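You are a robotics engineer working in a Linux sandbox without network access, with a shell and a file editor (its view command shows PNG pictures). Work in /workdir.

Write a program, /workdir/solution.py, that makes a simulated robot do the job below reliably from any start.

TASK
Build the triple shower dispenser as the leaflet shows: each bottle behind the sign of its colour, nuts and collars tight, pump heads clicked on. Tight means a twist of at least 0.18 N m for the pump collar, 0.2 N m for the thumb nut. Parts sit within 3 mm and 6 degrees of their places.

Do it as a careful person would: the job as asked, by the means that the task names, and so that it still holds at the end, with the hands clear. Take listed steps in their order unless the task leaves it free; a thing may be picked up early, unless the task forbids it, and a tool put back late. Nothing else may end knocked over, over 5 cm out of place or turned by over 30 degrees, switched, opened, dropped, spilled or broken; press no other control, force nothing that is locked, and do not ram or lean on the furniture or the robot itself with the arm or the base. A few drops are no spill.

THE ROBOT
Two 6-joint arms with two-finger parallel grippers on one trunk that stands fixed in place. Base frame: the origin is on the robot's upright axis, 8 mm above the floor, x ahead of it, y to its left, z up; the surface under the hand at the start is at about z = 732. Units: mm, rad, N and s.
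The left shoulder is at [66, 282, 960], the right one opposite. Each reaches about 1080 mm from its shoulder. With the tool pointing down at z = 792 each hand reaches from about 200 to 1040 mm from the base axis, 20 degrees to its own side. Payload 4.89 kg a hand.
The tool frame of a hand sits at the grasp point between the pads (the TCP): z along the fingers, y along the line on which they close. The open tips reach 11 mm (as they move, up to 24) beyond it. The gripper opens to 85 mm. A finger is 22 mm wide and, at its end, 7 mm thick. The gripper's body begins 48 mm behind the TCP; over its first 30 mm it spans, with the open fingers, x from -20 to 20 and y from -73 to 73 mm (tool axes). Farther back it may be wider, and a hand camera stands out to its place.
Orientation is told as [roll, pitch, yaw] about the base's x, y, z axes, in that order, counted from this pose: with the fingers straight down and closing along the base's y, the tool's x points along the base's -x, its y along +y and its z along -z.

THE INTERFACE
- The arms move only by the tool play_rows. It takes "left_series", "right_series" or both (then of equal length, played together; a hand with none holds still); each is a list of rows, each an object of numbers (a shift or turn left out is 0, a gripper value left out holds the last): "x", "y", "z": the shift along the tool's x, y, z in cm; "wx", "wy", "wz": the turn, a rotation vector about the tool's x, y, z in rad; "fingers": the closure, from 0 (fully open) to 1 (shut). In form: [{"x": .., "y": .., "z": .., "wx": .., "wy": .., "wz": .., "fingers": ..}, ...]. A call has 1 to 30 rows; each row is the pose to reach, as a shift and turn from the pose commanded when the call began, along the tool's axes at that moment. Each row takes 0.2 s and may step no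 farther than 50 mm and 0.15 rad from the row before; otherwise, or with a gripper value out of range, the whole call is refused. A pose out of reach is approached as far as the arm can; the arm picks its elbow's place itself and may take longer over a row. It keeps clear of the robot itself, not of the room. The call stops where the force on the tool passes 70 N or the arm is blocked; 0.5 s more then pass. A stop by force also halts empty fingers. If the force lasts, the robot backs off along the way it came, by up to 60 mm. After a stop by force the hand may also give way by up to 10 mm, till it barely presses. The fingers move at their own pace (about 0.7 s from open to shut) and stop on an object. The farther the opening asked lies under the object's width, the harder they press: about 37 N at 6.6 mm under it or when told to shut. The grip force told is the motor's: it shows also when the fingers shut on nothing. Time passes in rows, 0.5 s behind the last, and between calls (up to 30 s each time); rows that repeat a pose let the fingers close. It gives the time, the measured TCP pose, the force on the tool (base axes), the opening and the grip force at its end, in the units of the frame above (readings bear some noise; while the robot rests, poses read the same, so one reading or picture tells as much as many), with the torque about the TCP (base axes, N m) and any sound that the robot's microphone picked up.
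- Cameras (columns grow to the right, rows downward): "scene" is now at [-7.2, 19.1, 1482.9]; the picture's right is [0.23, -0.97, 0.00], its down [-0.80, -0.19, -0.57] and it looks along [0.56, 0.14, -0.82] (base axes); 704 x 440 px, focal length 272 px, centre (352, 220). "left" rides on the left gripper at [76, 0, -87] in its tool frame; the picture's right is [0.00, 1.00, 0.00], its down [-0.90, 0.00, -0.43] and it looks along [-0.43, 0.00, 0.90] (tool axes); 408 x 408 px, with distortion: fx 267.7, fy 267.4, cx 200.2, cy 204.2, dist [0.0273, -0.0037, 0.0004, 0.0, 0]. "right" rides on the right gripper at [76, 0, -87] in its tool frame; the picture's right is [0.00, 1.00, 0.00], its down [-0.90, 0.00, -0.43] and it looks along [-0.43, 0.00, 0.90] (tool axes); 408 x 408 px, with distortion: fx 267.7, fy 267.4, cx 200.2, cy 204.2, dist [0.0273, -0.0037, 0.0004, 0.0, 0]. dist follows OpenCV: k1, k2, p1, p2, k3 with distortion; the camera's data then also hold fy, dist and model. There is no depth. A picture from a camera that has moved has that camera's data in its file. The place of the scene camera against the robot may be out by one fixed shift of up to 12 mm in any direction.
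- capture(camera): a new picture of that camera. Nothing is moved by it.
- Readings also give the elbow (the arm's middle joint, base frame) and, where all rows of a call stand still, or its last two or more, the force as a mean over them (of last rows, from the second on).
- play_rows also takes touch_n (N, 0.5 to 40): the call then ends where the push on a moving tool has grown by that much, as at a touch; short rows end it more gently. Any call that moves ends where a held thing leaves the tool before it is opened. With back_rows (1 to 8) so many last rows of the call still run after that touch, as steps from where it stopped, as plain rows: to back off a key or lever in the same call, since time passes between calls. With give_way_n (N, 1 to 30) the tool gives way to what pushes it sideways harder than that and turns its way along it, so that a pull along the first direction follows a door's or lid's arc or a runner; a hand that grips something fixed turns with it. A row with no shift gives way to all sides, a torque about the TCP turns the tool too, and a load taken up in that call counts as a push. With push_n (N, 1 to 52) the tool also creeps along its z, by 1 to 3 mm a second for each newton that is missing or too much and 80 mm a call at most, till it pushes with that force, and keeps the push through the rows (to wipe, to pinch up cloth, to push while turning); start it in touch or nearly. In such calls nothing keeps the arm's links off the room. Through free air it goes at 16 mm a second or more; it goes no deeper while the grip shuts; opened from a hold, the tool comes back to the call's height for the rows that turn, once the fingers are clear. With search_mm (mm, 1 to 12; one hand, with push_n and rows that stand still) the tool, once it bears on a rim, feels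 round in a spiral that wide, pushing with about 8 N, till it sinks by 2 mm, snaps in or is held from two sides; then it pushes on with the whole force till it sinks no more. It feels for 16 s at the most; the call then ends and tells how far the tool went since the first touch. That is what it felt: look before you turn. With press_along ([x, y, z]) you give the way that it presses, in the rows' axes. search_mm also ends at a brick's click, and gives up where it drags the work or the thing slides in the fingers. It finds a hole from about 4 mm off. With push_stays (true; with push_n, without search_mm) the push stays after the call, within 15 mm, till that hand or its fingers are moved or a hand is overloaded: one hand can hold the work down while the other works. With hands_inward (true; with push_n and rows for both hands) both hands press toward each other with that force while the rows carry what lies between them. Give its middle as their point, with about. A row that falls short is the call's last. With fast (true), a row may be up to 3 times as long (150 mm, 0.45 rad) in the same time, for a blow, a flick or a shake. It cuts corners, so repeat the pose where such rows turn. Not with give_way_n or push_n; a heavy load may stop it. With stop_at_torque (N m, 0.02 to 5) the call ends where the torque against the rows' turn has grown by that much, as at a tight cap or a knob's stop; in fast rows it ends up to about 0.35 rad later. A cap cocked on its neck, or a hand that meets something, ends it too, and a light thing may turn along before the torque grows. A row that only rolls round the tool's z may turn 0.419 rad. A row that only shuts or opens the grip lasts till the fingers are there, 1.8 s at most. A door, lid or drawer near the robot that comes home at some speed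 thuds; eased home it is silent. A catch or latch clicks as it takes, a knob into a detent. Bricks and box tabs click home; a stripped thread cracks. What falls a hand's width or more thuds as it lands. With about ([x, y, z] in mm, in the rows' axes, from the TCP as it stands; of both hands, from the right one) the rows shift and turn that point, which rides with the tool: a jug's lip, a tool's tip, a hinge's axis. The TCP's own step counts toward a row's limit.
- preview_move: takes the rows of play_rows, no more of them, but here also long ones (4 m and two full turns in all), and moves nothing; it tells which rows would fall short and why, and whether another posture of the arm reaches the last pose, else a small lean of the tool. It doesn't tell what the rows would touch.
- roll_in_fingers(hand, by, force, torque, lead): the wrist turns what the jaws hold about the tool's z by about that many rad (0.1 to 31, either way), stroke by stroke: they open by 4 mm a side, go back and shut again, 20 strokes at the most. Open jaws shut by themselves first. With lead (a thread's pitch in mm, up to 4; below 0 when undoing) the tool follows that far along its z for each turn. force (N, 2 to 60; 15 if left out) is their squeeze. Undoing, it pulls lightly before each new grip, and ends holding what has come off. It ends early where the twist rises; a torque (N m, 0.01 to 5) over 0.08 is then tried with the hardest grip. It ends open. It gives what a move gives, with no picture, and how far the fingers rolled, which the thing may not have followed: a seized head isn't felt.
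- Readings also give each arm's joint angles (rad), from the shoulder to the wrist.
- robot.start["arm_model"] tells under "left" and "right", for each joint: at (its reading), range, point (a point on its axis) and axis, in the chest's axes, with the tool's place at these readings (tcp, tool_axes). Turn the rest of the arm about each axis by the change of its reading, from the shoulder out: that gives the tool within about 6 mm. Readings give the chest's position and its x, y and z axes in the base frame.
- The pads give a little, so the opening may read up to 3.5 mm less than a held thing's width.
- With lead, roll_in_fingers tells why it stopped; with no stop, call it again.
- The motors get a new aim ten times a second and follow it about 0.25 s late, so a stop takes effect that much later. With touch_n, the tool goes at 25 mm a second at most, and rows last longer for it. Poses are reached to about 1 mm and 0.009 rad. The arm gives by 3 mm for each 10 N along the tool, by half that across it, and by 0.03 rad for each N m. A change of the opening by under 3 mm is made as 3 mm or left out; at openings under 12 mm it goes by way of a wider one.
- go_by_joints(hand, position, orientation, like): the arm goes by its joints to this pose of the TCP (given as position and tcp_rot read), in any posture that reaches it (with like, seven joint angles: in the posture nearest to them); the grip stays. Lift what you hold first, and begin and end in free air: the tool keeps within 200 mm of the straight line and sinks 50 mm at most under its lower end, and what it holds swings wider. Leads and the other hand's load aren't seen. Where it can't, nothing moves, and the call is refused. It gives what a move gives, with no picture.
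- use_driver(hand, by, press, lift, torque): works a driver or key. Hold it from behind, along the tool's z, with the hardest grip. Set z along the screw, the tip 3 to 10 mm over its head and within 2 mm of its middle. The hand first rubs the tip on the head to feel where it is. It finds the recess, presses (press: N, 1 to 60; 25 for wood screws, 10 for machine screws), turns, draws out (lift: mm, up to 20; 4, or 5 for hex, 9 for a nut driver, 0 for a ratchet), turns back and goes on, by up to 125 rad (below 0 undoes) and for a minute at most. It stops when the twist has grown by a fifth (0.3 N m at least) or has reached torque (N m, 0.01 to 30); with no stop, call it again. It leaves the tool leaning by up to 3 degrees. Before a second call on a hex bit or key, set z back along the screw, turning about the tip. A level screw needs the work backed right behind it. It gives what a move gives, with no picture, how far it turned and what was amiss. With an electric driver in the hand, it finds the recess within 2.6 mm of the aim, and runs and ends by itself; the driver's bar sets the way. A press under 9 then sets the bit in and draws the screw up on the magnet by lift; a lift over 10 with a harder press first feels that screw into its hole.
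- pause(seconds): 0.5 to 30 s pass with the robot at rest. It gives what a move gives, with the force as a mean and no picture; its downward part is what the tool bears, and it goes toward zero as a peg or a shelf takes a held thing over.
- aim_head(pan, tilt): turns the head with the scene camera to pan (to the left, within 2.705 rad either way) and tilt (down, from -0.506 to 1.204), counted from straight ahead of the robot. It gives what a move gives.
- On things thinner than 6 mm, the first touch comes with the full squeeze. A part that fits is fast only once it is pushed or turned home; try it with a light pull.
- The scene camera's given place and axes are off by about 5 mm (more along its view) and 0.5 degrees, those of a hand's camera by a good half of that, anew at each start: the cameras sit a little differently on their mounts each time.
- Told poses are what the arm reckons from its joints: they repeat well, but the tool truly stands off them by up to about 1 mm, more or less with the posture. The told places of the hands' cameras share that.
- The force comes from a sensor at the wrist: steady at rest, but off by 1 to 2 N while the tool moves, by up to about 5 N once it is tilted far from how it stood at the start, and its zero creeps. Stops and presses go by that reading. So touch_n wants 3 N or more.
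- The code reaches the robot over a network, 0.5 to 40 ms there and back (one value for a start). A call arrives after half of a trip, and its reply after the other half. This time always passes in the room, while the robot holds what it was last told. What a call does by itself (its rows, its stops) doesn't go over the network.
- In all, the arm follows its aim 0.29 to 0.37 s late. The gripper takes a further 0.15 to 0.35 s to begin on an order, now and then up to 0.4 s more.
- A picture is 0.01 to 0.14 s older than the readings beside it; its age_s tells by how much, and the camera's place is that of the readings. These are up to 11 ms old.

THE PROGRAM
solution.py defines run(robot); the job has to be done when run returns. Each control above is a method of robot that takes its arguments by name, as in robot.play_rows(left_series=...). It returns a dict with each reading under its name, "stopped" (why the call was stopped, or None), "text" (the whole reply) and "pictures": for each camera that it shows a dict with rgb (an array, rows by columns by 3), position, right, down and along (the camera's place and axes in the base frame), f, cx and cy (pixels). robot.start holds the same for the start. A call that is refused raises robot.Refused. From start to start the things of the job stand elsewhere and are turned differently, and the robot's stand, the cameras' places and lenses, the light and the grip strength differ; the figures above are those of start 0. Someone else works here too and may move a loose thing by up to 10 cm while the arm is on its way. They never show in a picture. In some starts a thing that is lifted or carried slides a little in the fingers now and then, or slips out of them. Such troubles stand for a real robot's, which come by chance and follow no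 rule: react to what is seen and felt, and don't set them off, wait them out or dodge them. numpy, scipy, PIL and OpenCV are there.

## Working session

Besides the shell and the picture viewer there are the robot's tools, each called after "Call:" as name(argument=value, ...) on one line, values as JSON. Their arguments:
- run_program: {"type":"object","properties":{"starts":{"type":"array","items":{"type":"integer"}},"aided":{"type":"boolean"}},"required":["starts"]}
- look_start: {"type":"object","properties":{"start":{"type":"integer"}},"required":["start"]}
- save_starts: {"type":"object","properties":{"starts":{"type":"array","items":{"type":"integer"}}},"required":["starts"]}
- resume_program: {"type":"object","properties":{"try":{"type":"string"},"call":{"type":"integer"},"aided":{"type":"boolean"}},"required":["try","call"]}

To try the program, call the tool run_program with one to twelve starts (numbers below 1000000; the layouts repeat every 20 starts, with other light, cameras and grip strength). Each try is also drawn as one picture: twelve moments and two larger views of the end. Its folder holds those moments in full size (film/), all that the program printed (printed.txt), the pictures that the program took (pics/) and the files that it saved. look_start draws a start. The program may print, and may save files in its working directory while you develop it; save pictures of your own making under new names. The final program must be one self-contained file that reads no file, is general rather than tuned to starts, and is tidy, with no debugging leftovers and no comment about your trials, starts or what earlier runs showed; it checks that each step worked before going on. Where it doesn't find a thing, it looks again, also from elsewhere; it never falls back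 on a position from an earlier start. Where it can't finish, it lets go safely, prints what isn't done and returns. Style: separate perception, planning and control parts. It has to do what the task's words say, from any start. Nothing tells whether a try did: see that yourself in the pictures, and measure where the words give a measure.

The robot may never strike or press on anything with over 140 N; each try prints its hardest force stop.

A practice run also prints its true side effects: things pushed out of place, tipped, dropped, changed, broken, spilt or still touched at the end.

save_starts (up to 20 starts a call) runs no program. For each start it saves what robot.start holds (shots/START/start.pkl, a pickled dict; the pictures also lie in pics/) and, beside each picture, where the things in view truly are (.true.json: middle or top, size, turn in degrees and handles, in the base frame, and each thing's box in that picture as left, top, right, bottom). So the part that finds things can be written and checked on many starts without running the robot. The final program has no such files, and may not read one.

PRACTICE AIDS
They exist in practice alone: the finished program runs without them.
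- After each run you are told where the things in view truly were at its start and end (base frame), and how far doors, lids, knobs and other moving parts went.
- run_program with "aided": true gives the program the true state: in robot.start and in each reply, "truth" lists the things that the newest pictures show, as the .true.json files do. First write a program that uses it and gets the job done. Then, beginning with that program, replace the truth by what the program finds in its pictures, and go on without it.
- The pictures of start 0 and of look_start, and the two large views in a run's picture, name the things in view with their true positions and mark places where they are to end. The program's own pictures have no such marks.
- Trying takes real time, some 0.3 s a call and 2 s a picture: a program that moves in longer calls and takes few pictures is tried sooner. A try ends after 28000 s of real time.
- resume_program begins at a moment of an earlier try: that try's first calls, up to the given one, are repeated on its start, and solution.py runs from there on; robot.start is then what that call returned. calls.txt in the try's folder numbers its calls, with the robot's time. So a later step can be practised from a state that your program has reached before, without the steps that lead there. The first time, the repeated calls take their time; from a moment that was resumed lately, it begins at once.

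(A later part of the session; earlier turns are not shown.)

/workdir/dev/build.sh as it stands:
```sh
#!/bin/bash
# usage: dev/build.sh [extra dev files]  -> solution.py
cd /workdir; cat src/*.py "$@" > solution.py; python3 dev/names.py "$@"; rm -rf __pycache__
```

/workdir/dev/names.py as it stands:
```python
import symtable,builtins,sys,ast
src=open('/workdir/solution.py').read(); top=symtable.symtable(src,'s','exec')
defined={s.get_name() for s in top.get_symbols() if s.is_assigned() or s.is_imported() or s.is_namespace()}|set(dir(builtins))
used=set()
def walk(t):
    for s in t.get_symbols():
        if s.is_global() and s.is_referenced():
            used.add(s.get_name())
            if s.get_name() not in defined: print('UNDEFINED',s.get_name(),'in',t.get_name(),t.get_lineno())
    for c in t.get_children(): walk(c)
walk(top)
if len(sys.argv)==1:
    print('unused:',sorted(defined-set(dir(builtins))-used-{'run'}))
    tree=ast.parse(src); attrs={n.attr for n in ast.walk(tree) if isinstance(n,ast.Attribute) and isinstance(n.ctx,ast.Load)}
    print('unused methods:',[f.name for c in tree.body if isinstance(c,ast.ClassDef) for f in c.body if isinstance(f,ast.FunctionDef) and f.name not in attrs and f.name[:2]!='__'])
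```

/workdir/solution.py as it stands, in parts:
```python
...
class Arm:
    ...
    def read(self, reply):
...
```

```bash
cd /workdir && cat src/80_job.py | head -300
```

```text
# =============================================================================
# CONTROL: the job
# =============================================================================
SEEN, SURE = 0.55, 0.72
ATTEMPTS = 12
GUARD = 15.0
# The pushes (N) that are tried on a gripped pump head, each with whether it is twisted meanwhile.
PUSHES = ((12, False), (20, False), (28, False), (24, True), (28, True), (32, True), (40, False))


class Builder:
    def __init__(self, robot):
        self.refused = robot.Refused
        self.arms = [Arm(robot, side) for side in SIDES]
        self.scene, self.source, self.clicked, self.tight_pegs = None, None, set(), False
        self.surveys, self.looks = itertools.count(), itertools.count()

    # ---- moving

    def partner(self, arm):
        return self.arms[arm is self.arms[0]]

    def scene_for(self, arm):
        other = self.partner(arm)
        return self.scene if other.parked else self.scene.with_arm(other.reach, other.aim, other.opening)

    def travel(self, arm, tool):
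        if self.scene:
            path = plan_path(self.scene_for(arm), arm.reach, arm.aim, tool, arm.opening, arm.load)
        else:
            top = raised(arm.aim, np.clip(tool[2, 3] - arm.aim[2, 3], 0, 2 * arm.reach.room(arm.aim)))
            path = arm.reach.sweep(arm.aim, top) + arm.reach.sweep(top, tool)
        if path is None:
            raise Trouble(f"there is no free way for the {arm.side} arm")
        lowest = arm.load.at(tool @ arm.hold) if arm.load else hand(tool, arm.opening)
        slow = final_descent(self.scene, path, lowest.heights[0]) if self.scene else len(path)
        if not (arm.play(path[:slow]) and arm.play(path[slow:], touch_n=GUARD)):
            raise Trouble(f"the {arm.side} arm was stopped: {arm.stopped}")
        arm.rest()
        if length(difference(arm.tool, tool)[0]) > 3:
            arm.line(tool)
        if length(difference(arm.tool, tool)[0]) > 5:
            raise Trouble(f"the {arm.side} arm fell short")

    def park(self, arm):
        if not arm.parked:
            self.travel(arm, parking_pose(arm.side))

    def go(self, arm, tool):
        self.park(self.partner(arm))
        self.travel(arm, tool)

    # ---- looking

    def look_from(self, arm, tools):
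        views = []
        for tool in tools:
            self.go(arm, tool)
            views.append(arm.look())
        return views

    def look_at(self, arm, thing, yaws, tilt=0.45, farther=0.0):
        target = np.r_[thing.pivot[:2], max(thing.pivot[2], thing.heights[1] - 30)]
        distance = 170 + 0.8 * thing.shape.radius + farther
        tools = [plan_view(self.scene, arm.reach, target, distance, yaw, tilt) for yaw in yaws]
        return self.look_from(arm, [tool for tool in tools if tool is not None])

    def look_around(self, thing):
        """Views of a thing from three sides, which change from one call to the next."""
        arm = min(self.arms, key=lambda arm: length(thing.pivot - arm.reach.base))
        yaws = bearing(thing.pivot - arm.reach.base) + np.array([-1.5, 1.5, 0]) + 0.4 * np.sin(2 * next(self.looks))
        return self.look_at(arm, thing, yaws, farther=50) or sum(self.survey(), [])

    def survey(self):
        attempt = next(self.surveys)
        return [self.look_from(arm, survey_poses(arm.side, attempt)) for arm in self.arms]

    def explore(self):
        """Finds the stand, calibrates the cameras on it, and finds the rest of the kit."""
        for arm in self.arms:
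            arm.line(raised(arm.aim, max(1130 - arm.aim[2, 3], 0)), 40.0)
            arm.fingers(FULL_OPENING)
        for _ in range(3):
            left, right = self.survey()
            views, pads = left + right, [Pads(left), Pads(right)]
            for pair in pads:
                pair.rough_mount()
            for view in views:
                view.mask_gripper()
            stand = find_stand(views, pads)
            if stand:
                break
        else:
            raise Trouble("the stand was not found")
        close = [self.look_from(arm, calibration_poses(arm.reach, stand)) for arm in self.arms[::-1]]
        calibrate(stand, views + close[0] + close[1], [Pads(left + close[1]), Pads(right + close[0])],
                  (5, 4, 3, 3, 2, 2, 1.5, 1.5))
        self.scene = Scene(find_kit(stand, find_leaflet(stand, views + close[0] + close[1]), views))

    def track_stand(self, views, guesses=()):
        """Measures the stand anew, with all that is fitted to it."""
        def tried(frame, freedom, reaches):
            scene.move_stand(frame)
            score = fit(scene.stand, views, freedom, scene.things, reaches, riders=scene.fitted.values())
            return score, scene.stand.frame

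        scene, before = self.scene, self.scene.stand.frame
        places = [tried(before, NEARBY, reaches) for reaches in (FINE, WIDE[2:])]
        score, frame = ranked(places + [tried(guess, ON_TABLE, MEDIUM) for guess in guesses])[0]
        scene.move_stand(frame if score > SEEN - 0.1 else before)
        if score <= SEEN - 0.1:
            raise Trouble("the stand is not where it was")

    def locate_stand(self):
        """Measures a stand that may have been shifted; it is searched for if it is far off."""
        try:
            self.track_stand(self.look_around(self.scene.stand))
        except Trouble:
            chart = Chart(sum(self.survey(), []), self.scene.level, *TABLE_AREA, 4.0)
            self.track_stand(chart.views, [frame @ turn(2, angle) for _, frame in chart.candidates(self.scene.stand, 3)
                                           for angle in ACROSS])

    def chart_around(self, thing):
        place = thing.at(raised(thing.frame, self.scene.level - thing.heights[0]))
        return Chart(self.look_around(place), self.scene.level, place.pivot[:2] - 180, place.pivot[:2] + 180, 2.0)

    def locate_board(self, head):
        """The peg board, measured anew, if it is seen about a head."""
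        others = [thing for thing in self.scene.things if thing.kind != "board"]
        boards = find_kind("board", None, 1, self.chart_around(head), others)
        self.scene.things = others + (boards or self.scene.all("board"))
        return boards[0] if boards else None

    def charts(self, part, last_seen):
        """Charts on which to search for a part, the likeliest first, each with whether to try tumbled attitudes."""
        scene, fixture = self.scene, SEATS.get(part.kind, [None])[0]
        if last_seen:
            yield from itertools.product([self.chart_around(part)], (False, True))
        for thing in scene.all(fixture):
            yield self.chart_around(thing), False
        chart = Chart(sum(self.survey(), []), scene.level, *TABLE_AREA, 3.0)
        if fixture:
            scene.things = [thing for thing in scene.things if thing.kind != fixture]
            scene.things += [thing for _, thing in search(Thing(fixture, np.eye(4), part.scale), chart, scene.things)]
        yield from itertools.product([chart], (False, True))

    def still_there(self, views):
        """The things of the scene, less the loose ones that the views do not show at their places."""
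        scene = self.scene
        return [thing for thing in scene.things if thing in (scene.stand, scene.leaflet, *scene.fitted.values())
                or likeness(thing, nearest_views(thing, views), scene.things) > 0.3]

    def find(self, step, doubtful):
        """The part for a step. It is searched for if its place is unknown or in doubt."""
        scene = self.scene
        parts = sorted(scene.loose(step.kind, step.colour), key=lambda part: part is not doubtful)
        if parts and parts[0] is not doubtful and parts[0].frame[2, 2] > 0.99:
            return parts[0]
        part = parts[0] if parts else Thing(step.kind, step.goals(scene)[0], scene.stand.scale, step.colour)
        scene.things, found = scene.besides(part), []
        for chart, tumbled in self.charts(part, bool(parts)):
            guesses = [part.frame, *step.likely_frames(scene)]
            results = search(part, chart, self.still_there(chart.views), 2, guesses, tumbled)
            results = [(score - 0.12 * scene.strays(thing), thing) for score, thing in results]
            found = ranked(found + [(score - 0.04 * tumbled - 0.03 * scene.tries_near(thing), thing)
                                    for score, thing in results if score > SEEN and (
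                                        chart.cell < 3 or all(thing.gap(other) > 0 for _, other in found))])
            if found and found[0][0] > SURE:
                break
        if not found:
            raise Trouble(f"the {part} was not found")
        part = found[0][1]
        scene.things = [thing for thing in scene.things if stands_free(part, [thing])] + [part]
        return part

    # ---- picking

    def plan(self, part, step):
        if part.kind == "sign" and part.frame[0, 1] < -0.5:
            part.frame = part.frame @ turn(2, PI)
        if part.kind == "bar" and part.frame[2, 2] < 0:
            part.frame = part.place(z=BAR_TOP) @ turn(0, PI)
        if SYMMETRY[part.kind] == ANY_TURN:
            part.frame = part.frame @ turn(2, bearing(part.frame[2]))
        part.frame = raised(part.frame, max(self.scene.level - part.heights[0], 0))
        move = plan_route(self.scene, self.arms, part, step)
        if move is None or (step in self.clicked and not move.final):
            raise Trouble(f"no grasp takes the {part} to its place")
        return move

    def sight(self, part, move):
        """Measures a part from the side and from over its grasp, where the hand then stands."""
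        arm, expected = move.arm, part.at(part.frame)
        grasp = part.frame @ move.grasp.frame
        yaw, roll = lean_and_yaw(grasp)[1], arm.reach.posture(grasp)[1]
        views = self.look_at(arm, part, [yaw - np.copysign(PI / 2, roll)])
        hover = grasp @ shift(z=-HOVER)
        wide = plan_opening(self.scene, arm.reach, hover, move.grasp.opening)
        arm.fingers(move.grasp.opening if wide is None else FULL_OPENING)
        views += self.look_from(arm, [hover if wide is None else wide])
        others = self.scene.besides(part)
        fit(expected, views, ON_TABLE, others)
        seen = settle(expected, views, others, self.scene.level)[1]
        if likeness(seen, views[-1:], others) < SEEN - 0.1 or likeness(seen, views, others) < SEEN:
            raise Trouble(f"the {part} is not where it was")
        move, spin = difference(part.frame, seen.frame)
        part.frame = seen.frame
        if length(move) > 5 or length(spin) > 0.2:
            raise Trouble(f"the {part} lies otherwise than it seemed")

    def grip(self, arm, part, grasp):
        tool = part.frame @ grasp.frame
        arm.fingers(grasp.opening)
        reached = arm.line(tool @ shift(z=-HOVER), touch_n=GUARD) and arm.line(tool, 4.0, touch_n=5)
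        if not reached and length(difference(arm.tool, tool)[0]) > 2:
            raise Trouble(f"the fingers met something on the way to the {part}")
        if part.heights[1] < self.scene.level + 7 and arm.feel(-8 * UP, 3):
            arm.line(raised(arm.aim, 1.5))
        miss = inverse(arm.tool) @ tool
        arm.fingers(0)
        if not max(grasp.width - 4, 0.4) < arm.opening < grasp.width + 3:
            raise Trouble(f"the fingers did not close on the {part}")
        arm.load, arm.width, arm.clicked = part, arm.opening, False
        arm.hold = shift(miss[0, 3], 0, miss[2, 3]) @ turn(1, miss[0, 2]) @ inverse(grasp.frame)

    def lift(self, arm, height, force):
        part, start = arm.load, arm.aim
        if not arm.line(raised(start, height), 5.0, touch_n=force):
            arm.load = None
            arm.line(start)
            raise Trouble(f"the {part} does not come free")

    def twist_off(self, arm):
        """Draws a head off its peg by twisting it to and fro; it rises only while it yields."""
        twist, height, at_rest = plan_twist(self.scene_for(arm), arm, arm.load), 0.0, arm.force[2]
        for _ in range(30):
            heights = np.linspace(height, height + (at_rest - arm.force[2] < 5), len(twist))
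            if height >= PEG_HEIGHT or not arm.play(list(map(raised, twist, heights))):
                return
            height = heights[-1]

    def free_from_peg(self, arm, board):
        """Where there is room for it, the other hand holds the board down while a gripped head is twisted off."""
        helper = self.partner(arm)
        tool = plan_hold_down(self.scene_for(helper), helper, board, arm.load)
        if tool is None:
            return
        self.scene.tried_grips.append(tool)
        helper.fingers(0)
        self.travel(helper, tool @ shift(z=-SIDE_STEP))
        try:
            if not (helper.line(raised(tool, 4), touch_n=6) and helper.feel(-9 * UP)):
                raise Trouble("the fingers missed the peg board")
            helper.push_down(15, push_stays=True)
            self.twist_off(arm)
        finally:
            helper.line(raised(helper.aim, 4))
            helper.line(tool @ shift(z=-SIDE_STEP), touch_n=GUARD)
            self.park(helper)
            helper.fingers(FULL_OPENING)

    def check_off_peg(self, arm):
        """Turns a lifted head a little, to see whether the peg board hangs on it."""
        before = arm.look()
        arm.line(raised(arm.aim, 10) @ turn(2, np.copysign(0.1, arm.reach.posture(arm.aim)[1])))
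        if share_carried(arm.load, before, arm.look()) > 0.45:
            self.tight_pegs = True
            raise Trouble("the head sticks on its peg")

    def pick(self, part, move):
        """Grips a part and lifts it. Once a head has stuck on its peg, the heads are freed with both hands."""
        arm, pegged = move.arm, self.scene.on_board(part)
        board = self.locate_board(part) if pegged and self.tight_pegs else None
        self.sight(part, move)
        self.grip(arm, part, move.grasp)
        self.source = part.frame, move.lift
        if board:
            self.free_from_peg(arm, board)
        self.lift(arm, move.lift, min(8 + 2 * len(self.scene.tried_grips), 14))
        if pegged:
            self.check_off_peg(arm)

    def check_hold(self, arm, view, caution=1.0):
        frame = find_slide(arm.load, view, caution)
        if frame is not None:
            arm.load.frame, arm.hold = frame, inverse(arm.tool) @ frame

    # ---- placing

    def carry(self, arm, frame):
        self.go(arm, frame @ inverse(arm.hold))

    def lower(self, arm, goal, entry):
        """Takes the load down to where it touches."""
        arm.line(raised(goal, entry + 4) @ inverse(arm.hold))
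        arm.feel(-UP * (entry + 8))

    def withdraw(self, arm):
        """Lets go, and backs off far enough to open the fingers wide."""
        arm.fingers(max(arm.opening, arm.width + PLAY))
```

```bash
cd /workdir && sed -n 300,544p src/80_job.py; cat src/70_arm.py
```

```text
        arm.fingers(max(arm.opening, arm.width + PLAY))
        arm.line(arm.aim @ shift(z=-HOVER), touch_n=GUARD)
        wide = plan_opening(self.scene, arm.reach, arm.aim, arm.opening)
        arm.line(raised(arm.aim, HOVER) if wide is None else wide, touch_n=GUARD)
        arm.fingers(FULL_OPENING)

    def set_down(self, arm, goal, entry):
        part = arm.load
        self.carry(arm, raised(goal, entry + 15))
        self.check_hold(arm, arm.look())
        self.lower(arm, goal, entry)
        self.withdraw(arm)
        part.frame = goal

    def insert(self, arm, step, goal):
        """Brings the load over its place, measures both once more and lowers it, feeling for the way in if need be."""
        part = arm.load
        entry = step.entry * part.scale
        deep_enough = step.landing * part.scale + 2.2 if step.landing else min(0.55 * entry, 8)
        self.check_hold(arm, arm.look())
        self.carry(arm, raised(goal, entry + 15))
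        for caution in (1.0, 0.5, 0.0):
            view = arm.look()
            self.check_hold(arm, view, caution)
            self.track_stand([view])
            goal = step.goal_near(self.scene, goal)
            self.lower(arm, goal, entry)
            if part.position[2] - goal[2, 3] >= deep_enough:
                arm.push_down(8, search_mm=3)
            if part.position[2] - goal[2, 3] < deep_enough:
                return
            arm.line(raised(arm.aim, goal[2, 3] + entry + 15 - part.position[2]))
        raise Trouble(f"the {part} does not go in")

    def screw(self, arm, step, part):
        """Turns a nut or a collar down till it is tight."""
        torque, lead = THREADS[step.kind]
        seat = step.goal_near(self.scene, part.frame)
        seated = (seat @ inverse(arm.hold))[2, 3]
        for _ in range(8):
            stop = arm.roll(31, lead * part.scale, torque)
            if "torque asked for" in stop:
                part.frame = seat
                return
            arm.line(tool_pose((*seat[:2, 3], max(arm.aim[2, 3], seated + 1)), lean_and_yaw(arm.aim)[1]))
        raise Trouble(f"the {part} does not get tight")

    def retighten(self, step):
        """Turns a collar under its head by one short stroke; tells whether it is tight.

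        The bottle turns along by its play in the pocket, and is turned back by as much.
        """
        collar, stride, torques = self.scene.fitted[step], STROKE / 20, [0.0]
        move, wanted = plan_stroke(self.scene, self.arms, collar), THREADS[step.kind][0]
        if move is None:
            raise Trouble("no grasp reaches the collar")
        arm, tool = move.arm, collar.frame @ move.grasp.frame
        self.scene.tried_grips.append(tool)
        arm.fingers(move.grasp.opening)
        self.track_stand(self.look_from(arm, [tool @ shift(z=-HOVER)]))
        at_rest = arm.torque[2]
        self.grip(arm, collar, move.grasp)
        arm.load = None
        while torques[-1] < wanted and len(torques) * stride < STROKE:
            arm.play([arm.aim @ turn(2, stride)])
            torques.append(arm.torque[2] - at_rest)
        arm.line(arm.aim @ turn(2, -min(stride * np.less(torques, 0.1).sum(), 0.08)))
        self.withdraw(arm)
        return max(torques) > 0.72 * wanted

    def press(self, arm, step, head):
        """Sets a pump head straight and pushes it on till it clicks. One that sticks is twisted under the push."""
        seat = step.goals(self.scene)[0]
        self.check_hold(arm, arm.look())
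        arm.line(raised(seat, head.position[2] - seat[2, 3]) @ inverse(arm.hold))
        arm.load, head.frame = None, seat
        for force, twisting in itertools.takewhile(lambda _: step not in self.clicked, PUSHES):
            if (arm.tool @ arm.hold)[2, 3] < seat[2, 3] - 3:
                arm.load = head
                self.lift(arm, HOVER, 8)
                raise Trouble("the head missed its stem")
            arm.push_down(force, plan_twist(self.scene, arm, head) if twisting else None)
            self.note_click(arm, step)
        if step in self.clicked:
            arm.push_down(25)
        else:
            self.press_on_top(arm, step, head)

    def press_on_top(self, arm, step, head):
        """The shut fingers press harder than a grip can."""
        self.withdraw(arm)
        home = plan_press(self.scene, arm, head)
        self.go(arm, raised(home, HOVER))
        arm.fingers(0)
        arm.line(raised(home, step.entry + 3))
        touched = arm.feel(-UP * (step.entry + 4))
        for force in (12, 25, 40, 52):
            if touched and step not in self.clicked and arm.tool[2, 3] > home[2, 3] - 4:
                arm.push_down(force)
                self.note_click(arm, step)
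        arm.line(raised(arm.aim, 10))
        if step not in self.clicked:
            raise Trouble("the head did not click")

    def note_click(self, arm, step):
        if arm.clicked:
            self.clicked.add(step)

    def verify(self, arm, step, part):
        """Looks at a fitted part from two sides to see that it sits at its place."""
        yaw, roll = lean_and_yaw(arm.aim)[1], arm.reach.posture(arm.aim)[1]
        views = [arm.look()] + self.look_at(arm, part, [yaw - np.copysign(PI / 2, roll)], 0.6)
        self.track_stand(views)
        others = self.scene.besides(part)
        part.frame = step.goal_near(self.scene, part.frame)
        fit(part, views, (4, 4, 0, 0, 0, 0.1), others)
        score, seen = settle(part, views, others, self.scene.level)
        part.frame = step.goal_turned_like(self.scene, seen.frame) if step in self.clicked else seen.frame
        if score < SEEN or not step.holds(self.scene, part):
            raise Trouble(f"the {part} does not sit right")

    # ---- the steps

    def pull_stand(self):
        """Slides the empty stand a little nearer if one of its posts is out of reach."""
        stand, move = self.scene.stand, plan_pull(self.scene, self.arms)
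        if move:
            arm, tool = move.arm, stand.frame @ move.grasp.frame
            self.scene.tried_grips.append(tool)
            self.go(arm, tool @ shift(z=-HOVER))
            self.grip(arm, stand, move.grasp)
            arm.load = None
            arm.line(move.goal @ move.grasp.frame, 2.0, touch_n=25)
            self.withdraw(arm)
            stand.frame = move.goal
            self.locate_stand()
        return True

    def fit_part(self, step, part):
        """Takes a part to its place, or one move nearer; tells whether it is fitted."""
        at_place = step.holds(self.scene, part, fastened=False) or step in self.clicked
        if at_place and not step.landing:
            return True
        move = self.plan(part, step)
        self.scene.tried_grips.append(part.frame @ move.grasp.frame)
        if at_place and move.final:
            self.sight(part, move)
            self.grip(move.arm, part, move.grasp)
        else:
            self.pick(part, move)
            if not move.final:
                self.set_down(move.arm, move.goal, move.descent)
                return False
            self.insert(move.arm, step, move.goal)
            self.note_click(move.arm, step)
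            swung = move.arm.hold[:3, 2] @ move.grasp.frame[2, :3] < 0.99
            if step.landing and (swung or move.grasp.frame[2, 2] > -0.8):
                self.withdraw(move.arm)
                return False
        if step.kind in THREADS:
            self.screw(move.arm, step, part)
        elif step.kind == "head":
            self.press(move.arm, step, part)
        self.withdraw(move.arm)
        self.verify(move.arm, step, part)
        return True

    def recover(self):
        """Puts back what is held, and takes the hands out of the work."""
        for arm in self.arms:
            if arm.load:
                self.set_down(arm, *self.source)
            elif arm.opening < FULL_OPENING - 2:
                arm.width = max(arm.opening, arm.width)
                self.withdraw(arm)

    def persist(self, name, attempt):
        """Repeats an attempt till it is done. After trouble the hands are freed and the stand is measured anew."""
        troubled, self.scene.tried_grips = False, []
        for _ in range(ATTEMPTS):
            try:
                if troubled:
                    self.recover()
                    self.locate_stand()
                    troubled = False
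                if attempt():
                    return
            except (Trouble, self.refused) as trouble:
                troubled = True
                print(f"{name}: {trouble}")
        raise Trouble(f"the {name} could not be put in place")

    def do(self, step, part=None):
        def attempt():
            nonlocal part
            part = part if step in self.clicked else self.find(step, part)
            return self.fit_part(step, part)

        self.persist(step, attempt)
        self.scene.fitted[step] = part

    def secure(self, step):
        """Putting a head on can work its collar loose, so that is tightened again, and the head is checked after."""
        self.persist(step.host, lambda: self.retighten(step.host))
        head = self.scene.fitted.pop(step)
        try:
            self.verify(min(self.arms, key=lambda arm: arm.parked), step, head)
            self.scene.fitted[step] = head
        except Trouble:
            self.do(step, head)

    def inspect(self):
        """Looks once more at the parts that nothing locks in, and puts back any that has been knocked out."""
        scene = self.scene
        loose = [step for step in scene.fitted if step.kind in ("tray", "sign")]
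        arm = min(self.arms, key=lambda arm: length(scene.stand.position - arm.reach.base))
        from_the_front = bearing(scene.stand.frame[:3, 1]) + np.array([-0.5, 0.5])
        views = self.look_at(arm, scene.fitted[loose[0]], from_the_front, 0.6)
        self.track_stand(views)
        for step in loose:
            part = scene.fitted[step]
            if settle(part, views, scene.besides(part), scene.level)[0] < SEEN - 0.15:
                self.do(step, scene.fitted.pop(step))


def run(robot):
    builder, steps = Builder(robot), leaflet_steps()
    try:
        builder.explore()
        builder.persist("stand", builder.pull_stand)
        while steps:
            builder.do(steps[0])
            steps.pop(0)
        for step in [step for step in builder.scene.fitted if step.kind == "head"]:
            builder.secure(step)
        builder.inspect()
        print("The dispenser is built.")
    except Exception as trouble:  # whatever ends the work, the hands still have to let go
        print(f"Stopped: {trouble}. Not done: {', '.join(map(str, steps)) or 'the last check'}.")
    try:
        builder.recover()
        for arm in builder.arms:
            builder.park(arm)
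    except (Trouble, robot.Refused) as trouble:
        print(f"The hands are not parked, as {trouble}.")
# =============================================================================
# CONTROL: one arm
# =============================================================================
POSE_SCATTER = np.diag([0.35] * 3 + [0.003] * 3) ** 2


class Trouble(Exception):
    """A step did not work out."""


class Arm:
    def __init__(self, robot, side):
        self.robot, self.side, self.calibration = robot, side, Calibration()
        self.reach = Reach(robot.start["arm_model"][side], np.array(robot.start["chest position"]))
        self.load, self.hold, self.width, self.clicked = None, None, 0.0, False
        self.read(robot.start)
        self.told_aim, self.doubt, self.resting = self.told, 0.1 * POSE_SCATTER, True

    @property
    def tool(self):
        return self.calibration.offset @ self.told

    @property
    def aim(self):
        return self.calibration.offset @ self.told_aim

    @aim.setter
    def aim(self, tool):
        self.told_aim = inverse(self.calibration.offset) @ tool

    @property
    def parked(self):
        return length(difference(self.aim, parking_pose(self.side))[0]) < 10

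    def read(self, reply):
        def value(name):
            return np.array(reply[f"{self.side}_{name}"], float)

        self.told = pose(value("position"), Rotation.from_euler("xyz", value("tcp_rot")).as_matrix()) @ TOOL_DOWN
        self.force, self.torque, self.opening = value("contact_force"), value("torque"), float(value("opening"))
        self.stopped = reply["stopped"] or ("out of reach" if "out of reach" in reply["text"] else "")
        self.clicked |= any(sound in str(reply.get("heard")) for sound in ("snap", "click"))
        if self.load:
            self.load.frame = self.tool @ self.hold

    def check_load(self):
        if self.load and ("left the tool" in self.stopped or self.opening < max(self.width - 5, 0.3 * self.width)):
            lost, self.load = self.load, None
            raise Trouble(f"the {lost} slipped out of the fingers")

    def rows(self, poses, opening=None):
        rows = []
        for target in poses:
            step = inverse(self.aim) @ target
            values = np.r_[step[:3, 3] / 10, Rotation.from_matrix(step[:3, :3]).as_rotvec()]
            rows.append(dict(zip(("x", "y", "z", "wx", "wy", "wz"), values.tolist())))
            if opening is not None:
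                rows[-1]["fingers"] = float(np.clip(1 - opening / FULL_OPENING, 0, 1))
        return {f"{self.side}_series": rows}

    def play(self, poses, opening=None, **options):
        """Runs through the poses, a row each; tells whether the last was reached without a stop."""
        for first in range(0, len(poses), 30):
            batch, start = poses[first:first + 30], self.aim
            self.read(self.robot.play_rows(**self.rows(batch, opening), **options))
            self.aim, self.resting = batch[-1], False
            move = self.aim[:3, 3] - start[:3, 3]
            lever = np.block([[np.eye(3), np.cross(move, np.eye(3))], [np.zeros((3, 3)), np.eye(3)]])
            self.doubt = lever @ self.doubt @ lever.T
            if "on the row's line" in self.stopped:
                self.aim = nudged(self.aim, unit(move) * (unit(move) @ difference(self.aim, self.tool)[0]))
                self.doubt[:3, :3] += 0.2 * np.outer(unit(move), unit(move))
            elif self.stopped or {"push_n", "give_way_n"} & set(options):
                self.lose_aim()
            self.check_load()
            if self.stopped:
                return False
        return True

    def line(self, tool, step=10.0, **options):
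        reached = self.play(straight(self.aim, tool, step), **options)
        self.rest()
        return reached

    def feel(self, move, force=4.0):
        """Moves slowly by a vector; tells whether something was touched on the way."""
        return not self.line(nudged(self.aim, move), 3.0, touch_n=force)

    def push_down(self, force, poses=None, **options):
        self.play(poses or [self.aim] * 8, push_n=force, press_along=(-self.aim[2, :3]).tolist(), **options)

    def roll(self, angle, lead, torque):
        """Turns what is between the fingers and lets go of it; tells why the turning stopped."""
        self.load = None
        self.read(self.robot.roll_in_fingers(hand=self.side, by=angle, force=15, lead=float(lead), torque=torque))
        self.lose_aim()
        return self.stopped

    def fingers(self, opening):
        self.load = None
        if abs(opening - self.opening) > 1:
            self.play([self.aim], opening)
            self.rest()

    def lose_aim(self):
        self.aim, self.doubt, self.resting = self.tool, 4 * POSE_SCATTER, False

    def rest(self):
        """Lets the arm settle. Rows count from the commanded pose, so its estimate is corrected by the reading."""
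        if not self.resting:
            self.read(self.robot.pause(seconds=0.5))
            self.resting = True
            miss = np.r_[difference(self.aim, self.tool)]
            if length(miss[:3]) > 3 or length(miss[3:]) > 0.03:
                self.doubt = 1000 * POSE_SCATTER
            gain = self.doubt @ np.linalg.inv(self.doubt + POSE_SCATTER)
            self.aim = nudged(self.aim, *np.split(gain @ miss, 2))
            self.doubt = self.doubt - gain @ self.doubt + 0.01 * POSE_SCATTER

    def look(self):
        self.rest()
        picture = self.robot.capture(camera=self.side)["pictures"][self.side]
        return View(picture, self.told, self.opening, self.calibration)
```

```bash
cd /workdir && dev/build.sh && wc solution.py && tail -5 solution.py && python3 -c "import ast;ast.parse(open('solution.py').read())" && grep -n -E "open\(|pickle|imwrite|import os|import time" solution.py; cp solution.py dev/final_v1.py; md5sum solution.py; free -m
```

```text
unused: []
unused methods: []
  2225  13524 112587 solution.py
        builder.recover()
        for arm in builder.arms:
            builder.park(arm)
    except (Trouble, robot.Refused) as trouble:
        print(f"The hands are not parked, as {trouble}.")
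530540aa1ad90e00dc66c8c8a89887e1  solution.py
               total        used        free      shared  buff/cache   available
Mem:            3984         404        3529          13         313        3580
Swap:              0           0           0
```

Call:
run_program(starts=[400,401,402,403,404,405,406,414,417])

```text
start 400: the program ran to its end; ended at 3341 s after 1613 calls; force stops 0; side effects: none; picture: runs/064_start400/film.png
truly, at the start (base frame, mm): dispenser stand middle [545.0, 126.0, 792.0], turned 162.0 degrees; drip tray middle [338.0, 440.0, 742.0], turned -88.0 degrees; square bottle middle [610.0, 404.0, 789.0], turned -111.0 degrees; shampoo sign middle [481.0, 322.0, 752.0], turned -69.0 degrees; pump insert middle [594.0, -42.0, 805.0], turned -105.0 degrees; square bottle middle [580.0, 483.0, 789.0], turned -97.0 degrees; conditioner sign middle [434.0, 444.0, 752.0], turned -69.0 degrees; pump insert middle [581.0, -93.0, 805.0], turned -105.0 degrees; square bottle middle [606.0, 275.0, 789.0], turned -100.0 degrees; body wash sign middle [458.0, 383.0, 752.0], turned -69.0 degrees; pump insert middle [567.0, -145.0, 805.0], turned -105.0 degrees; locking bar middle [320.0, 138.0, 750.0], turned -97.0 degrees; pump collar middle [395.0, -4.0, 740.0], turned 82.0 degrees; pump head middle [410.0, -170.0, 754.0], turned -104.0 degrees; pump collar middle [492.0, -81.0, 740.0], turned 50.0 degrees; pump head middle [397.0, -226.0, 754.0], turned -104.0 degrees
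truly, at the end (base frame, mm): dispenser stand middle [545.0, 127.0, 792.0], turned 162.0 degrees; drip tray middle [554.0, 150.0, 752.0], turned -18.0 degrees; square bottle middle [596.0, 76.0, 799.0], turned -107.0 degrees; shampoo sign middle [625.0, 164.0, 755.0], turned 162.0 degrees; pump insert middle [536.0, 96.0, 824.0], turned -92.0 degrees; square bottle middle [535.0, 96.0, 799.0], turned -107.0 degrees; conditioner sign middle [564.0, 183.0, 755.0], turned -18.0 degrees; pump insert middle [475.0, 115.0, 824.0], turned -94.0 degrees; square bottle middle [475.0, 115.0, 799.0], turned -109.0 degrees; body wash sign middle [504.0, 203.0, 755.0], turned 162.0 degrees; pump insert middle [596.0, 76.0, 824.0], turned -92.0 degrees; locking bar middle [536.0, 96.0, 834.0], turned -18.0 degrees; pump collar middle [475.0, 115.0, 852.0], turned -159.0 degrees; pump head middle [482.0, 134.0, 888.0], turned 160.0 degrees; pump collar middle [596.0, 76.0, 852.0], turned 163.0 degrees; pump head middle [543.0, 114.0, 888.0], turned 160.0 degrees
yellow sign: the yellow sign slipped out of the fingers
yellow sign: the yellow sign slipped out of the fingers
left nut: the nut slipped out of the fingers
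left nut: the nut slipped out of the fingers
left nut: the nut slipped out of the fingers
The dispenser is built.

start 401: the program ran to its end; ended at 1952 s after 964 calls; force stops 0; side effects: none; picture: runs/064_start401/film.png
truly, at the start (base frame, mm): dispenser stand middle [487.0, 96.0, 810.0], turned 173.0 degrees; drip tray middle [292.0, 391.0, 759.0], turned 101.0 degrees; square bottle middle [618.0, 271.0, 807.0], turned -109.0 degrees; shampoo sign middle [417.0, 290.0, 769.0], turned -93.0 degrees; pump insert middle [572.0, -155.0, 824.0], turned -106.0 degrees; square bottle middle [617.0, 432.0, 807.0], turned -76.0 degrees; conditioner sign middle [424.0, 424.0, 769.0], turned -93.0 degrees; pump insert middle [557.0, -207.0, 824.0], turned -106.0 degrees; square bottle middle [515.0, 273.0, 807.0], turned -92.0 degrees; body wash sign middle [420.0, 357.0, 769.0], turned -93.0 degrees; pump insert middle [541.0, -259.0, 824.0], turned -106.0 degrees; locking bar middle [281.0, 23.0, 766.0], turned -96.0 degrees; pump collar middle [475.0, -52.0, 757.0], turned -100.0 degrees; pump head middle [362.0, -221.0, 771.0], turned -100.0 degrees; pump collar middle [465.0, -192.0, 757.0], turned 96.0 degrees; pump head middle [352.0, -274.0, 771.0], turned -100.0 degrees
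truly, at the end (base frame, mm): dispenser stand middle [487.0, 96.0, 810.0], turned 173.0 degrees; drip tray middle [491.0, 122.0, 769.0], turned 173.0 degrees; square bottle middle [548.0, 55.0, 817.0], turned -97.0 degrees; shampoo sign middle [560.0, 148.0, 773.0], turned 173.0 degrees; pump insert middle [418.0, 71.0, 843.0], turned -77.0 degrees; square bottle middle [483.0, 63.0, 817.0], turned -96.0 degrees; conditioner sign middle [495.0, 156.0, 773.0], turned 173.0 degrees; pump insert middle [483.0, 62.0, 843.0], turned -82.0 degrees; square bottle middle [418.0, 71.0, 817.0], turned -97.0 degrees; body wash sign middle [430.0, 165.0, 773.0], turned 173.0 degrees; pump insert middle [548.0, 55.0, 843.0], turned -66.0 degrees; locking bar middle [482.0, 62.0, 853.0], turned -7.0 degrees; pump collar middle [418.0, 71.0, 872.0], turned 10.0 degrees; pump head middle [486.0, 83.0, 908.0], turned 172.0 degrees; pump collar middle [483.0, 63.0, 872.0], turned -135.0 degrees; pump head middle [551.0, 75.0, 908.0], turned 173.0 degrees
The dispenser is built.

start 402: the program ran to its end; ended at 2191 s after 1072 calls; force stops 0; side effects: none; picture: runs/064_start402/film.png
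truly, at the start (base frame, mm): dispenser stand middle [806.0, 96.0, 795.0], turned 179.0 degrees; drip tray middle [936.0, 341.0, 745.0], turned -84.0 degrees; square bottle middle [805.0, 389.0, 792.0], turned -96.0 degrees; shampoo sign middle [708.0, 259.0, 754.0], turned -102.0 degrees; pump insert middle [928.0, -119.0, 808.0], turned -85.0 degrees; square bottle middle [758.0, 521.0, 792.0], turned -111.0 degrees; conditioner sign middle [735.0, 386.0, 754.0], turned -102.0 degrees; pump insert middle [932.0, -171.0, 808.0], turned -85.0 degrees; square bottle middle [822.0, 271.0, 792.0], turned -93.0 degrees; body wash sign middle [722.0, 322.0, 754.0], turned -102.0 degrees; pump insert middle [936.0, -224.0, 808.0], turned -85.0 degrees; locking bar middle [604.0, 105.0, 752.0], turned -84.0 degrees; pump collar middle [818.0, -28.0, 743.0], turned 92.0 degrees; pump head middle [694.0, -97.0, 756.0], turned -101.0 degrees; pump collar middle [863.0, -185.0, 743.0], turned 81.0 degrees; pump head middle [684.0, -153.0, 756.0], turned -101.0 degrees
truly, at the end (base frame, mm): dispenser stand middle [774.0, 116.0, 795.0], turned -178.0 degrees; drip tray middle [774.0, 141.0, 754.0], turned -178.0 degrees; square bottle middle [838.0, 86.0, 801.0], turned -87.0 degrees; shampoo sign middle [835.0, 177.0, 758.0], turned -178.0 degrees; pump insert middle [839.0, 86.0, 826.0], turned -73.0 degrees; square bottle middle [775.0, 83.0, 801.0], turned -179.0 degrees; conditioner sign middle [772.0, 175.0, 758.0], turned -178.0 degrees; pump insert middle [712.0, 81.0, 826.0], turned -57.0 degrees; square bottle middle [712.0, 81.0, 801.0], turned -88.0 degrees; body wash sign middle [709.0, 173.0, 758.0], turned -178.0 degrees; pump insert middle [776.0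, 83.0, 826.0], turned -59.0 degrees; locking bar middle [775.0, 83.0, 836.0], turned 2.0 degrees; pump collar middle [712.0, 81.0, 854.0], turned 45.0 degrees; pump head middle [712.0, 101.0, 890.0], turned -178.0 degrees; pump collar middle [775.0, 83.0, 854.0], turned 49.0 degrees; pump head middle [775.0, 103.0, 890.0], turned -178.0 degrees
middle collar: the collar is not where it was
The dispenser is built.

start 403: the program ran to its end; ended at 3081 s after 1444 calls; force stops 0; side effects: none; picture: runs/064_start403/film.png
truly, at the start (base frame, mm): dispenser stand middle [552.0, 89.0, 799.0], turned -79.0 degrees; drip tray middle [487.0, 350.0, 750.0], turned -86.0 degrees; square bottle middle [615.0, 410.0, 796.0], turned 109.0 degrees; shampoo sign middle [361.0, 325.0, 760.0], turned -114.0 degrees; pump insert middle [663.0, -145.0, 812.0], turned -88.0 degrees; square bottle middle [668.0, 505.0, 796.0], turned -95.0 degrees; conditioner sign middle [413.0, 442.0, 760.0], turned -114.0 degrees; pump insert middle [665.0, -196.0, 812.0], turned -88.0 degrees; square bottle middle [599.0, 320.0, 796.0], turned -73.0 degrees; body wash sign middle [387.0, 384.0, 760.0], turned -114.0 degrees; pump insert middle [666.0, -248.0, 812.0], turned -88.0 degrees; locking bar middle [351.0, 140.0, 757.0], turned -82.0 degrees; pump collar middle [585.0, -149.0, 749.0], turned 78.0 degrees; pump head middle [420.0, -131.0, 762.0], turned -91.0 degrees; pump collar middle [565.0, -220.0, 749.0], turned -83.0 degrees; pump head middle [419.0, -188.0, 762.0], turned -91.0 degrees
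truly, at the end (base frame, mm): 
tray: the fingers met something on the way to the tray
left nut: the nut slipped out of the fingers
left collar: the collar slipped out of the fingers
left collar: the collar lies otherwise than it seemed
left collar: the collar lies otherwise than it seemed
left collar: the collar lies otherwise than it seemed
left collar: the collar lies otherwise than it seemed
left collar: the fingers met something on the way to the collar
left collar: the fingers met something on the way to the collar
left collar: no grasp takes the collar to its place
left collar: the collar lies otherwise than it seemed
left collar: the collar lies otherwise than it seemed
left collar: the fingers met something on the way to the collar
left collar: the fingers met something on the way to the collar
Stopped: the left collar could not be put in place. Not done: left collar, middle collar, right collar, left head, middle head, right head.

start 404: the program ran to its end; ended at 1927 s after 990 calls; force stops 0; side effects: disp nut on the floor; picture: runs/064_start404/film.png
truly, at the start (base frame, mm): dispenser stand middle [577.0, -3.0, 795.0], turned -92.0 degrees; drip tray middle [624.0, 549.0, 745.0], turned 6.0 degrees; square bottle middle [509.0, 283.0, 792.0], turned -124.0 degrees; shampoo sign middle [402.0, 255.0, 755.0], turned -91.0 degrees; pump insert middle [627.0, -234.0, 808.0], turned -93.0 degrees; square bottle middle [615.0, 412.0, 792.0], turned -109.0 degrees; conditioner sign middle [405.0, 384.0, 755.0], turned -91.0 degrees; pump insert middle [625.0, -286.0, 808.0], turned -93.0 degrees; square bottle middle [619.0, 214.0, 792.0], turned -85.0 degrees; body wash sign middle [404.0, 319.0, 755.0], turned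 -91.0 degrees; pump insert middle [622.0, -339.0, 808.0], turned -93.0 degrees; locking bar middle [371.0, 71.0, 753.0], turned -88.0 degrees; pump collar middle [440.0, -90.0, 744.0], turned 68.0 degrees; pump head middle [435.0, -223.0, 756.0], turned -98.0 degrees; pump collar middle [515.0, -198.0, 744.0], turned 61.0 degrees; pump head middle [427.0, -279.0, 756.0], turned -98.0 degrees
truly, at the end (base frame, mm): dispenser stand middle [574.0, -1.0, 795.0], turned -92.0 degrees; drip tray middle [550.0, 0.0, 755.0], turned 88.0 degrees; square bottle middle [609.0, 61.0, 801.0], turned 178.0 degrees; shampoo sign middle [517.0, 64.0, 758.0], turned -91.0 degrees; pump insert middle [627.0, -234.0, 808.0], turned -93.0 degrees; square bottle middle [607.0, -2.0, 801.0], turned 178.0 degrees; conditioner sign middle [515.0, 0.0, 758.0], turned -92.0 degrees; pump insert middle [625.0, -286.0, 808.0], turned -93.0 degrees; square bottle middle [605.0, -65.0, 801.0], turned -92.0 degrees; body wash sign middle [513.0, -62.0, 758.0], turned -91.0 degrees; pump insert middle [622.0, -339.0, 808.0], turned -93.0 degrees; locking bar middle [606.0, -2.0, 836.0], turned -92.0 degrees; pump collar middle [440.0, -90.0, 744.0], turned 68.0 degrees; pump head middle [435.0, -223.0, 756.0], turned -98.0 degrees; pump collar middle [515.0, -198.0, 744.0], turned 61.0 degrees; pump head middle [427.0, -279.0, 756.0], turned -98.0 degrees
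tray: the tray slipped out of the fingers
tray: the tray slipped out of the fingers
right nut: the nut slipped out of the fingers
right nut: the nut was not found
right nut: the nut was not found
right nut: the nut was not found
right nut: the nut was not found
right nut: the nut was not found
right nut: the nut was not found
right nut: the nut was not found
right nut: the nut was not found
right nut: the nut was not found
right nut: the nut was not found
right nut: the nut was not found
Stopped: the right nut could not be put in place. Not done: right nut, left insert, middle insert, right insert, left collar, middle collar, right collar, left head, middle head, right head.

start 405: the program ran to its end; ended at 2473 s after 1158 calls; force stops 0; side effects: none; picture: runs/064_start405/film.png
truly, at the start (base frame, mm): dispenser stand middle [533.0, -72.0, 805.0], turned -5.0 degrees; drip tray middle [455.0, 164.0, 749.0], turned 93.0 degrees; square bottle middle [627.0, 297.0, 802.0], turned -123.0 degrees; shampoo sign middle [376.0, 251.0, 760.0], turned -61.0 degrees; pump insert middle [638.0, -231.0, 820.0], turned -92.0 degrees; square bottle middle [535.0, 429.0, 802.0], turned -85.0 degrees; conditioner sign middle [306.0, 379.0, 760.0], turned -61.0 degrees; pump insert middle [636.0, -290.0, 820.0], turned -92.0 degrees; square bottle middle [591.0, 98.0, 802.0], turned -101.0 degrees; body wash sign middle [341.0, 315.0, 760.0], turned -61.0 degrees; pump insert middle [635.0, -349.0, 820.0], turned -92.0 degrees; locking bar middle [330.0, 15.0, 754.0], turned -97.0 degrees; pump collar middle [552.0, -255.0, 747.0], turned 108.0 degrees; pump head middle [459.0, -159.0, 751.0], turned -85.0 degrees; pump collar middle [516.0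, -196.0, 747.0], turned 89.0 degrees; pump head middle [390.0, -282.0, 754.0], turned -90.0 degrees
truly, at the end (base frame, mm): dispenser stand middle [534.0, -72.0, 805.0], turned -5.0 degrees; drip tray middle [531.0, -100.0, 760.0], turned 174.0 degrees; square bottle middle [467.0, -28.0, 812.0], turned 174.0 degrees; shampoo sign middle [457.0, -132.0, 764.0], turned -6.0 degrees; pump insert middle [609.0, -43.0, 840.0], turned -65.0 degrees; square bottle middle [538.0, -35.0, 812.0], turned -96.0 degrees; conditioner sign middle [528.0, -138.0, 764.0], turned -5.0 degrees; pump insert middle [466.0, -28.0, 840.0], turned -65.0 degrees; square bottle middle [608.0, -42.0, 812.0], turned -95.0 degrees; body wash sign middle [598.0, -146.0, 764.0], turned -5.0 degrees; pump insert middle [538.0, -35.0, 840.0], turned -82.0 degrees; locking bar middle [538.0, -36.0, 852.0], turned 174.0 degrees; pump collar middle [538.0, -35.0, 872.0], turned 16.0 degrees; pump head middle [464.0, -51.0, 912.0], turned -6.0 degrees; pump collar middle [467.0, -28.0, 872.0], turned -15.0 degrees; pump head middle [606.0, -65.0, 912.0], turned -7.0 degrees
The dispenser is built.

start 406: the program ran to its end; ended at 2172 s after 1062 calls; force stops 0; side effects: none; picture: runs/064_start406/film.png
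truly, at the start (base frame, mm): dispenser stand middle [530.0, 32.0, 798.0], turned -98.0 degrees; drip tray middle [400.0, 257.0, 747.0], turned 88.0 degrees; square bottle middle [534.0, 307.0, 795.0], turned 58.0 degrees; shampoo sign middle [292.0, 215.0, 757.0], turned -108.0 degrees; pump insert middle [566.0, -172.0, 811.0], turned -81.0 degrees; square bottle middle [577.0, 401.0, 795.0], turned -62.0 degrees; conditioner sign middle [334.0, 342.0, 757.0], turned -108.0 degrees; pump insert middle [575.0, -225.0, 811.0], turned -81.0 degrees; square bottle middle [521.0, 228.0, 795.0], turned -82.0 degrees; body wash sign middle [313.0, 278.0, 757.0], turned -108.0 degrees; pump insert middle [584.0, -278.0, 811.0], turned -81.0 degrees; locking bar middle [368.0, -21.0, 754.0], turned -90.0 degrees; pump collar middle [450.0, -185.0, 745.0], turned -27.0 degrees; pump head middle [354.0, -204.0, 758.0], turned -46.0 degrees; pump collar middle [469.0, -241.0, 745.0], turned 84.0 degrees; pump head middle [359.0, -268.0, 758.0], turned -89.0 degrees
truly, at the end (base frame, mm): dispenser stand middle [529.0, 32.0, 798.0], turned -98.0 degrees; drip tray middle [505.0, 36.0, 757.0], turned 82.0 degrees; square bottle middle [571.0, 92.0, 805.0], turned -7.0 degrees; shampoo sign middle [478.0, 104.0, 760.0], turned -98.0 degrees; pump insert middle [571.0, 91.0, 830.0], turned -52.0 degrees; square bottle middle [562.0, 27.0, 805.0], turned -97.0 degrees; conditioner sign middle [469.0, 41.0, 760.0], turned -98.0 degrees; pump insert middle [563.0, 28.0, 830.0], turned -52.0 degrees; square bottle middle [554.0, -37.0, 805.0], turned -97.0 degrees; body wash sign middle [460.0, -24.0, 760.0], turned -98.0 degrees; pump insert middle [553.0, -36.0, 830.0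], turned -52.0 degrees; locking bar middle [563.0, 27.0, 840.0], turned -98.0 degrees; pump collar middle [571.0, 92.0, 859.0], turned -50.0 degrees; pump head middle [551.0, 94.0, 896.0], turned -98.0 degrees; pump collar middle [562.0, 27.0, 859.0], turned 66.0 degrees; pump head middle [543.0, 31.0, 896.0], turned -98.0 degrees
left nut: the nut is not where it was
The dispenser is built.

start 414: the program ran to its end; ended at 2165 s after 1043 calls; force stops 0; side effects: none; picture: runs/064_start414/film.png
truly, at the start (base frame, mm): dispenser stand middle [573.0, -68.0, 793.0], turned -98.0 degrees; drip tray middle [487.0, 374.0, 741.0], turned -20.0 degrees; square bottle middle [555.0, 221.0, 790.0], turned -126.0 degrees; shampoo sign middle [456.0, 149.0, 751.0], turned -92.0 degrees; pump insert middle [560.0, -346.0, 807.0], turned -95.0 degrees; square bottle middle [647.0, 205.0, 790.0], turned -104.0 degrees; conditioner sign middle [461.0, 283.0, 751.0], turned -92.0 degrees; pump insert middle [555.0, -401.0, 807.0], turned -95.0 degrees; square bottle middle [706.0, 107.0, 790.0], turned -108.0 degrees; body wash sign middle [459.0, 216.0, 751.0], turned -92.0 degrees; pump insert middle [550.0, -455.0, 807.0], turned -95.0 degrees; locking bar middle [378.0, -31.0, 748.0], turned -80.0 degrees; pump collar middle [604.0, -279.0, 740.0], turned -35.0 degrees; pump head middle [394.0, -245.0, 753.0], turned 141.0 degrees; pump collar middle [505.0, -269.0, 740.0], turned 60.0 degrees; pump head middle [389.0, -325.0, 753.0], turned -89.0 degrees
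truly, at the end (base frame, mm): dispenser stand middle [573.0, -68.0, 793.0], turned -98.0 degrees; drip tray middle [547.0, -65.0, 751.0], turned -98.0 degrees; square bottle middle [615.0, -8.0, 800.0], turned 173.0 degrees; shampoo sign middle [521.0, 5.0, 755.0], turned -98.0 degrees; pump insert middle [597.0, -137.0, 825.0], turned -68.0 degrees; square bottle middle [606.0, -73.0, 800.0], turned -98.0 degrees; conditioner sign middle [512.0, -60.0, 755.0], turned -98.0 degrees; pump insert middle [606.0, -73.0, 825.0], turned -55.0 degrees; square bottle middle [597.0, -137.0, 800.0], turned -98.0 degrees; body wash sign middle [504.0, -124.0, 755.0], turned -98.0 degrees; pump insert middle [616.0, -8.0, 825.0], turned -54.0 degrees; locking bar middle [607.0, -73.0, 836.0], turned -98.0 degrees; pump collar middle [615.0, -8.0, 855.0], turned 171.0 degrees; pump head middle [577.0, -134.0, 891.0], turned -98.0 degrees; pump collar middle [606.0, -73.0, 855.0], turned -82.0 degrees; pump head middle [586.0, -70.0, 891.0], turned -98.0 degrees
tray: the tray is not where it was
The dispenser is built.

start 417: the program ran to its end; ended at 2192 s after 1047 calls; force stops 0; side effects: none; picture: runs/064_start417/film.png
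truly, at the start (base frame, mm): dispenser stand middle [643.0, 57.0, 791.0], turned 48.0 degrees; drip tray middle [463.0, 387.0, 743.0], turned 90.0 degrees; square bottle middle [817.0, 261.0, 788.0], turned -117.0 degrees; shampoo sign middle [556.0, 263.0, 752.0], turned -118.0 degrees; pump insert middle [677.0, -218.0, 804.0], turned -81.0 degrees; square bottle middle [675.0, 464.0, 788.0], turned -98.0 degrees; conditioner sign middle [616.0, 374.0, 752.0], turned -118.0 degrees; pump insert middle [685.0, -269.0, 804.0], turned -81.0 degrees; square bottle middle [741.0, 280.0, 788.0], turned -97.0 degrees; body wash sign middle [586.0, 319.0, 752.0], turned -118.0 degrees; pump insert middle [693.0, -319.0, 804.0], turned -81.0 degrees; locking bar middle [438.0, 83.0, 750.0], turned -99.0 degrees; pump collar middle [560.0, -111.0, 741.0], turned 85.0 degrees; pump head middle [478.0, -138.0, 755.0], turned -175.0 degrees; pump collar middle [606.0, -154.0, 741.0], turned 63.0 degrees; pump head middle [488.0, -230.0, 755.0], turned -81.0 degrees
truly, at the end (base frame, mm): dispenser stand middle [643.0, 58.0, 791.0], turned 48.0 degrees; drip tray middle [661.0, 42.0, 752.0], turned 48.0 degrees; square bottle middle [578.0, 33.0, 798.0], turned -131.0 degrees; shampoo sign middle [644.0, -27.0, 756.0], turned 48.0 degrees; pump insert middle [578.0, 33.0, 822.0], turned -57.0 degrees; square bottle middle [619.0, 79.0, 798.0], turned -133.0 degrees; conditioner sign middle [685.0, 18.0, 756.0], turned 49.0 degrees; pump insert middle [619.0, 79.0, 822.0], turned -58.0 degrees; square bottle middle [660.0, 124.0, 798.0], turned -132.0 degrees; body wash sign middle [726.0, 64.0, 756.0], turned 48.0 degrees; pump insert middle [661.0, 124.0, 822.0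], turned -45.0 degrees; locking bar middle [619.0, 79.0, 832.0], turned 48.0 degrees; pump collar middle [578.0, 33.0, 849.0], turned 153.0 degrees; pump head middle [633.0, 65.0, 884.0], turned 47.0 degrees; pump collar middle [660.0, 124.0, 849.0], turned 105.0 degrees; pump head middle [592.0, 20.0, 884.0], turned 48.0 degrees
right collar: the fingers did not close on the collar
The dispenser is built.
```

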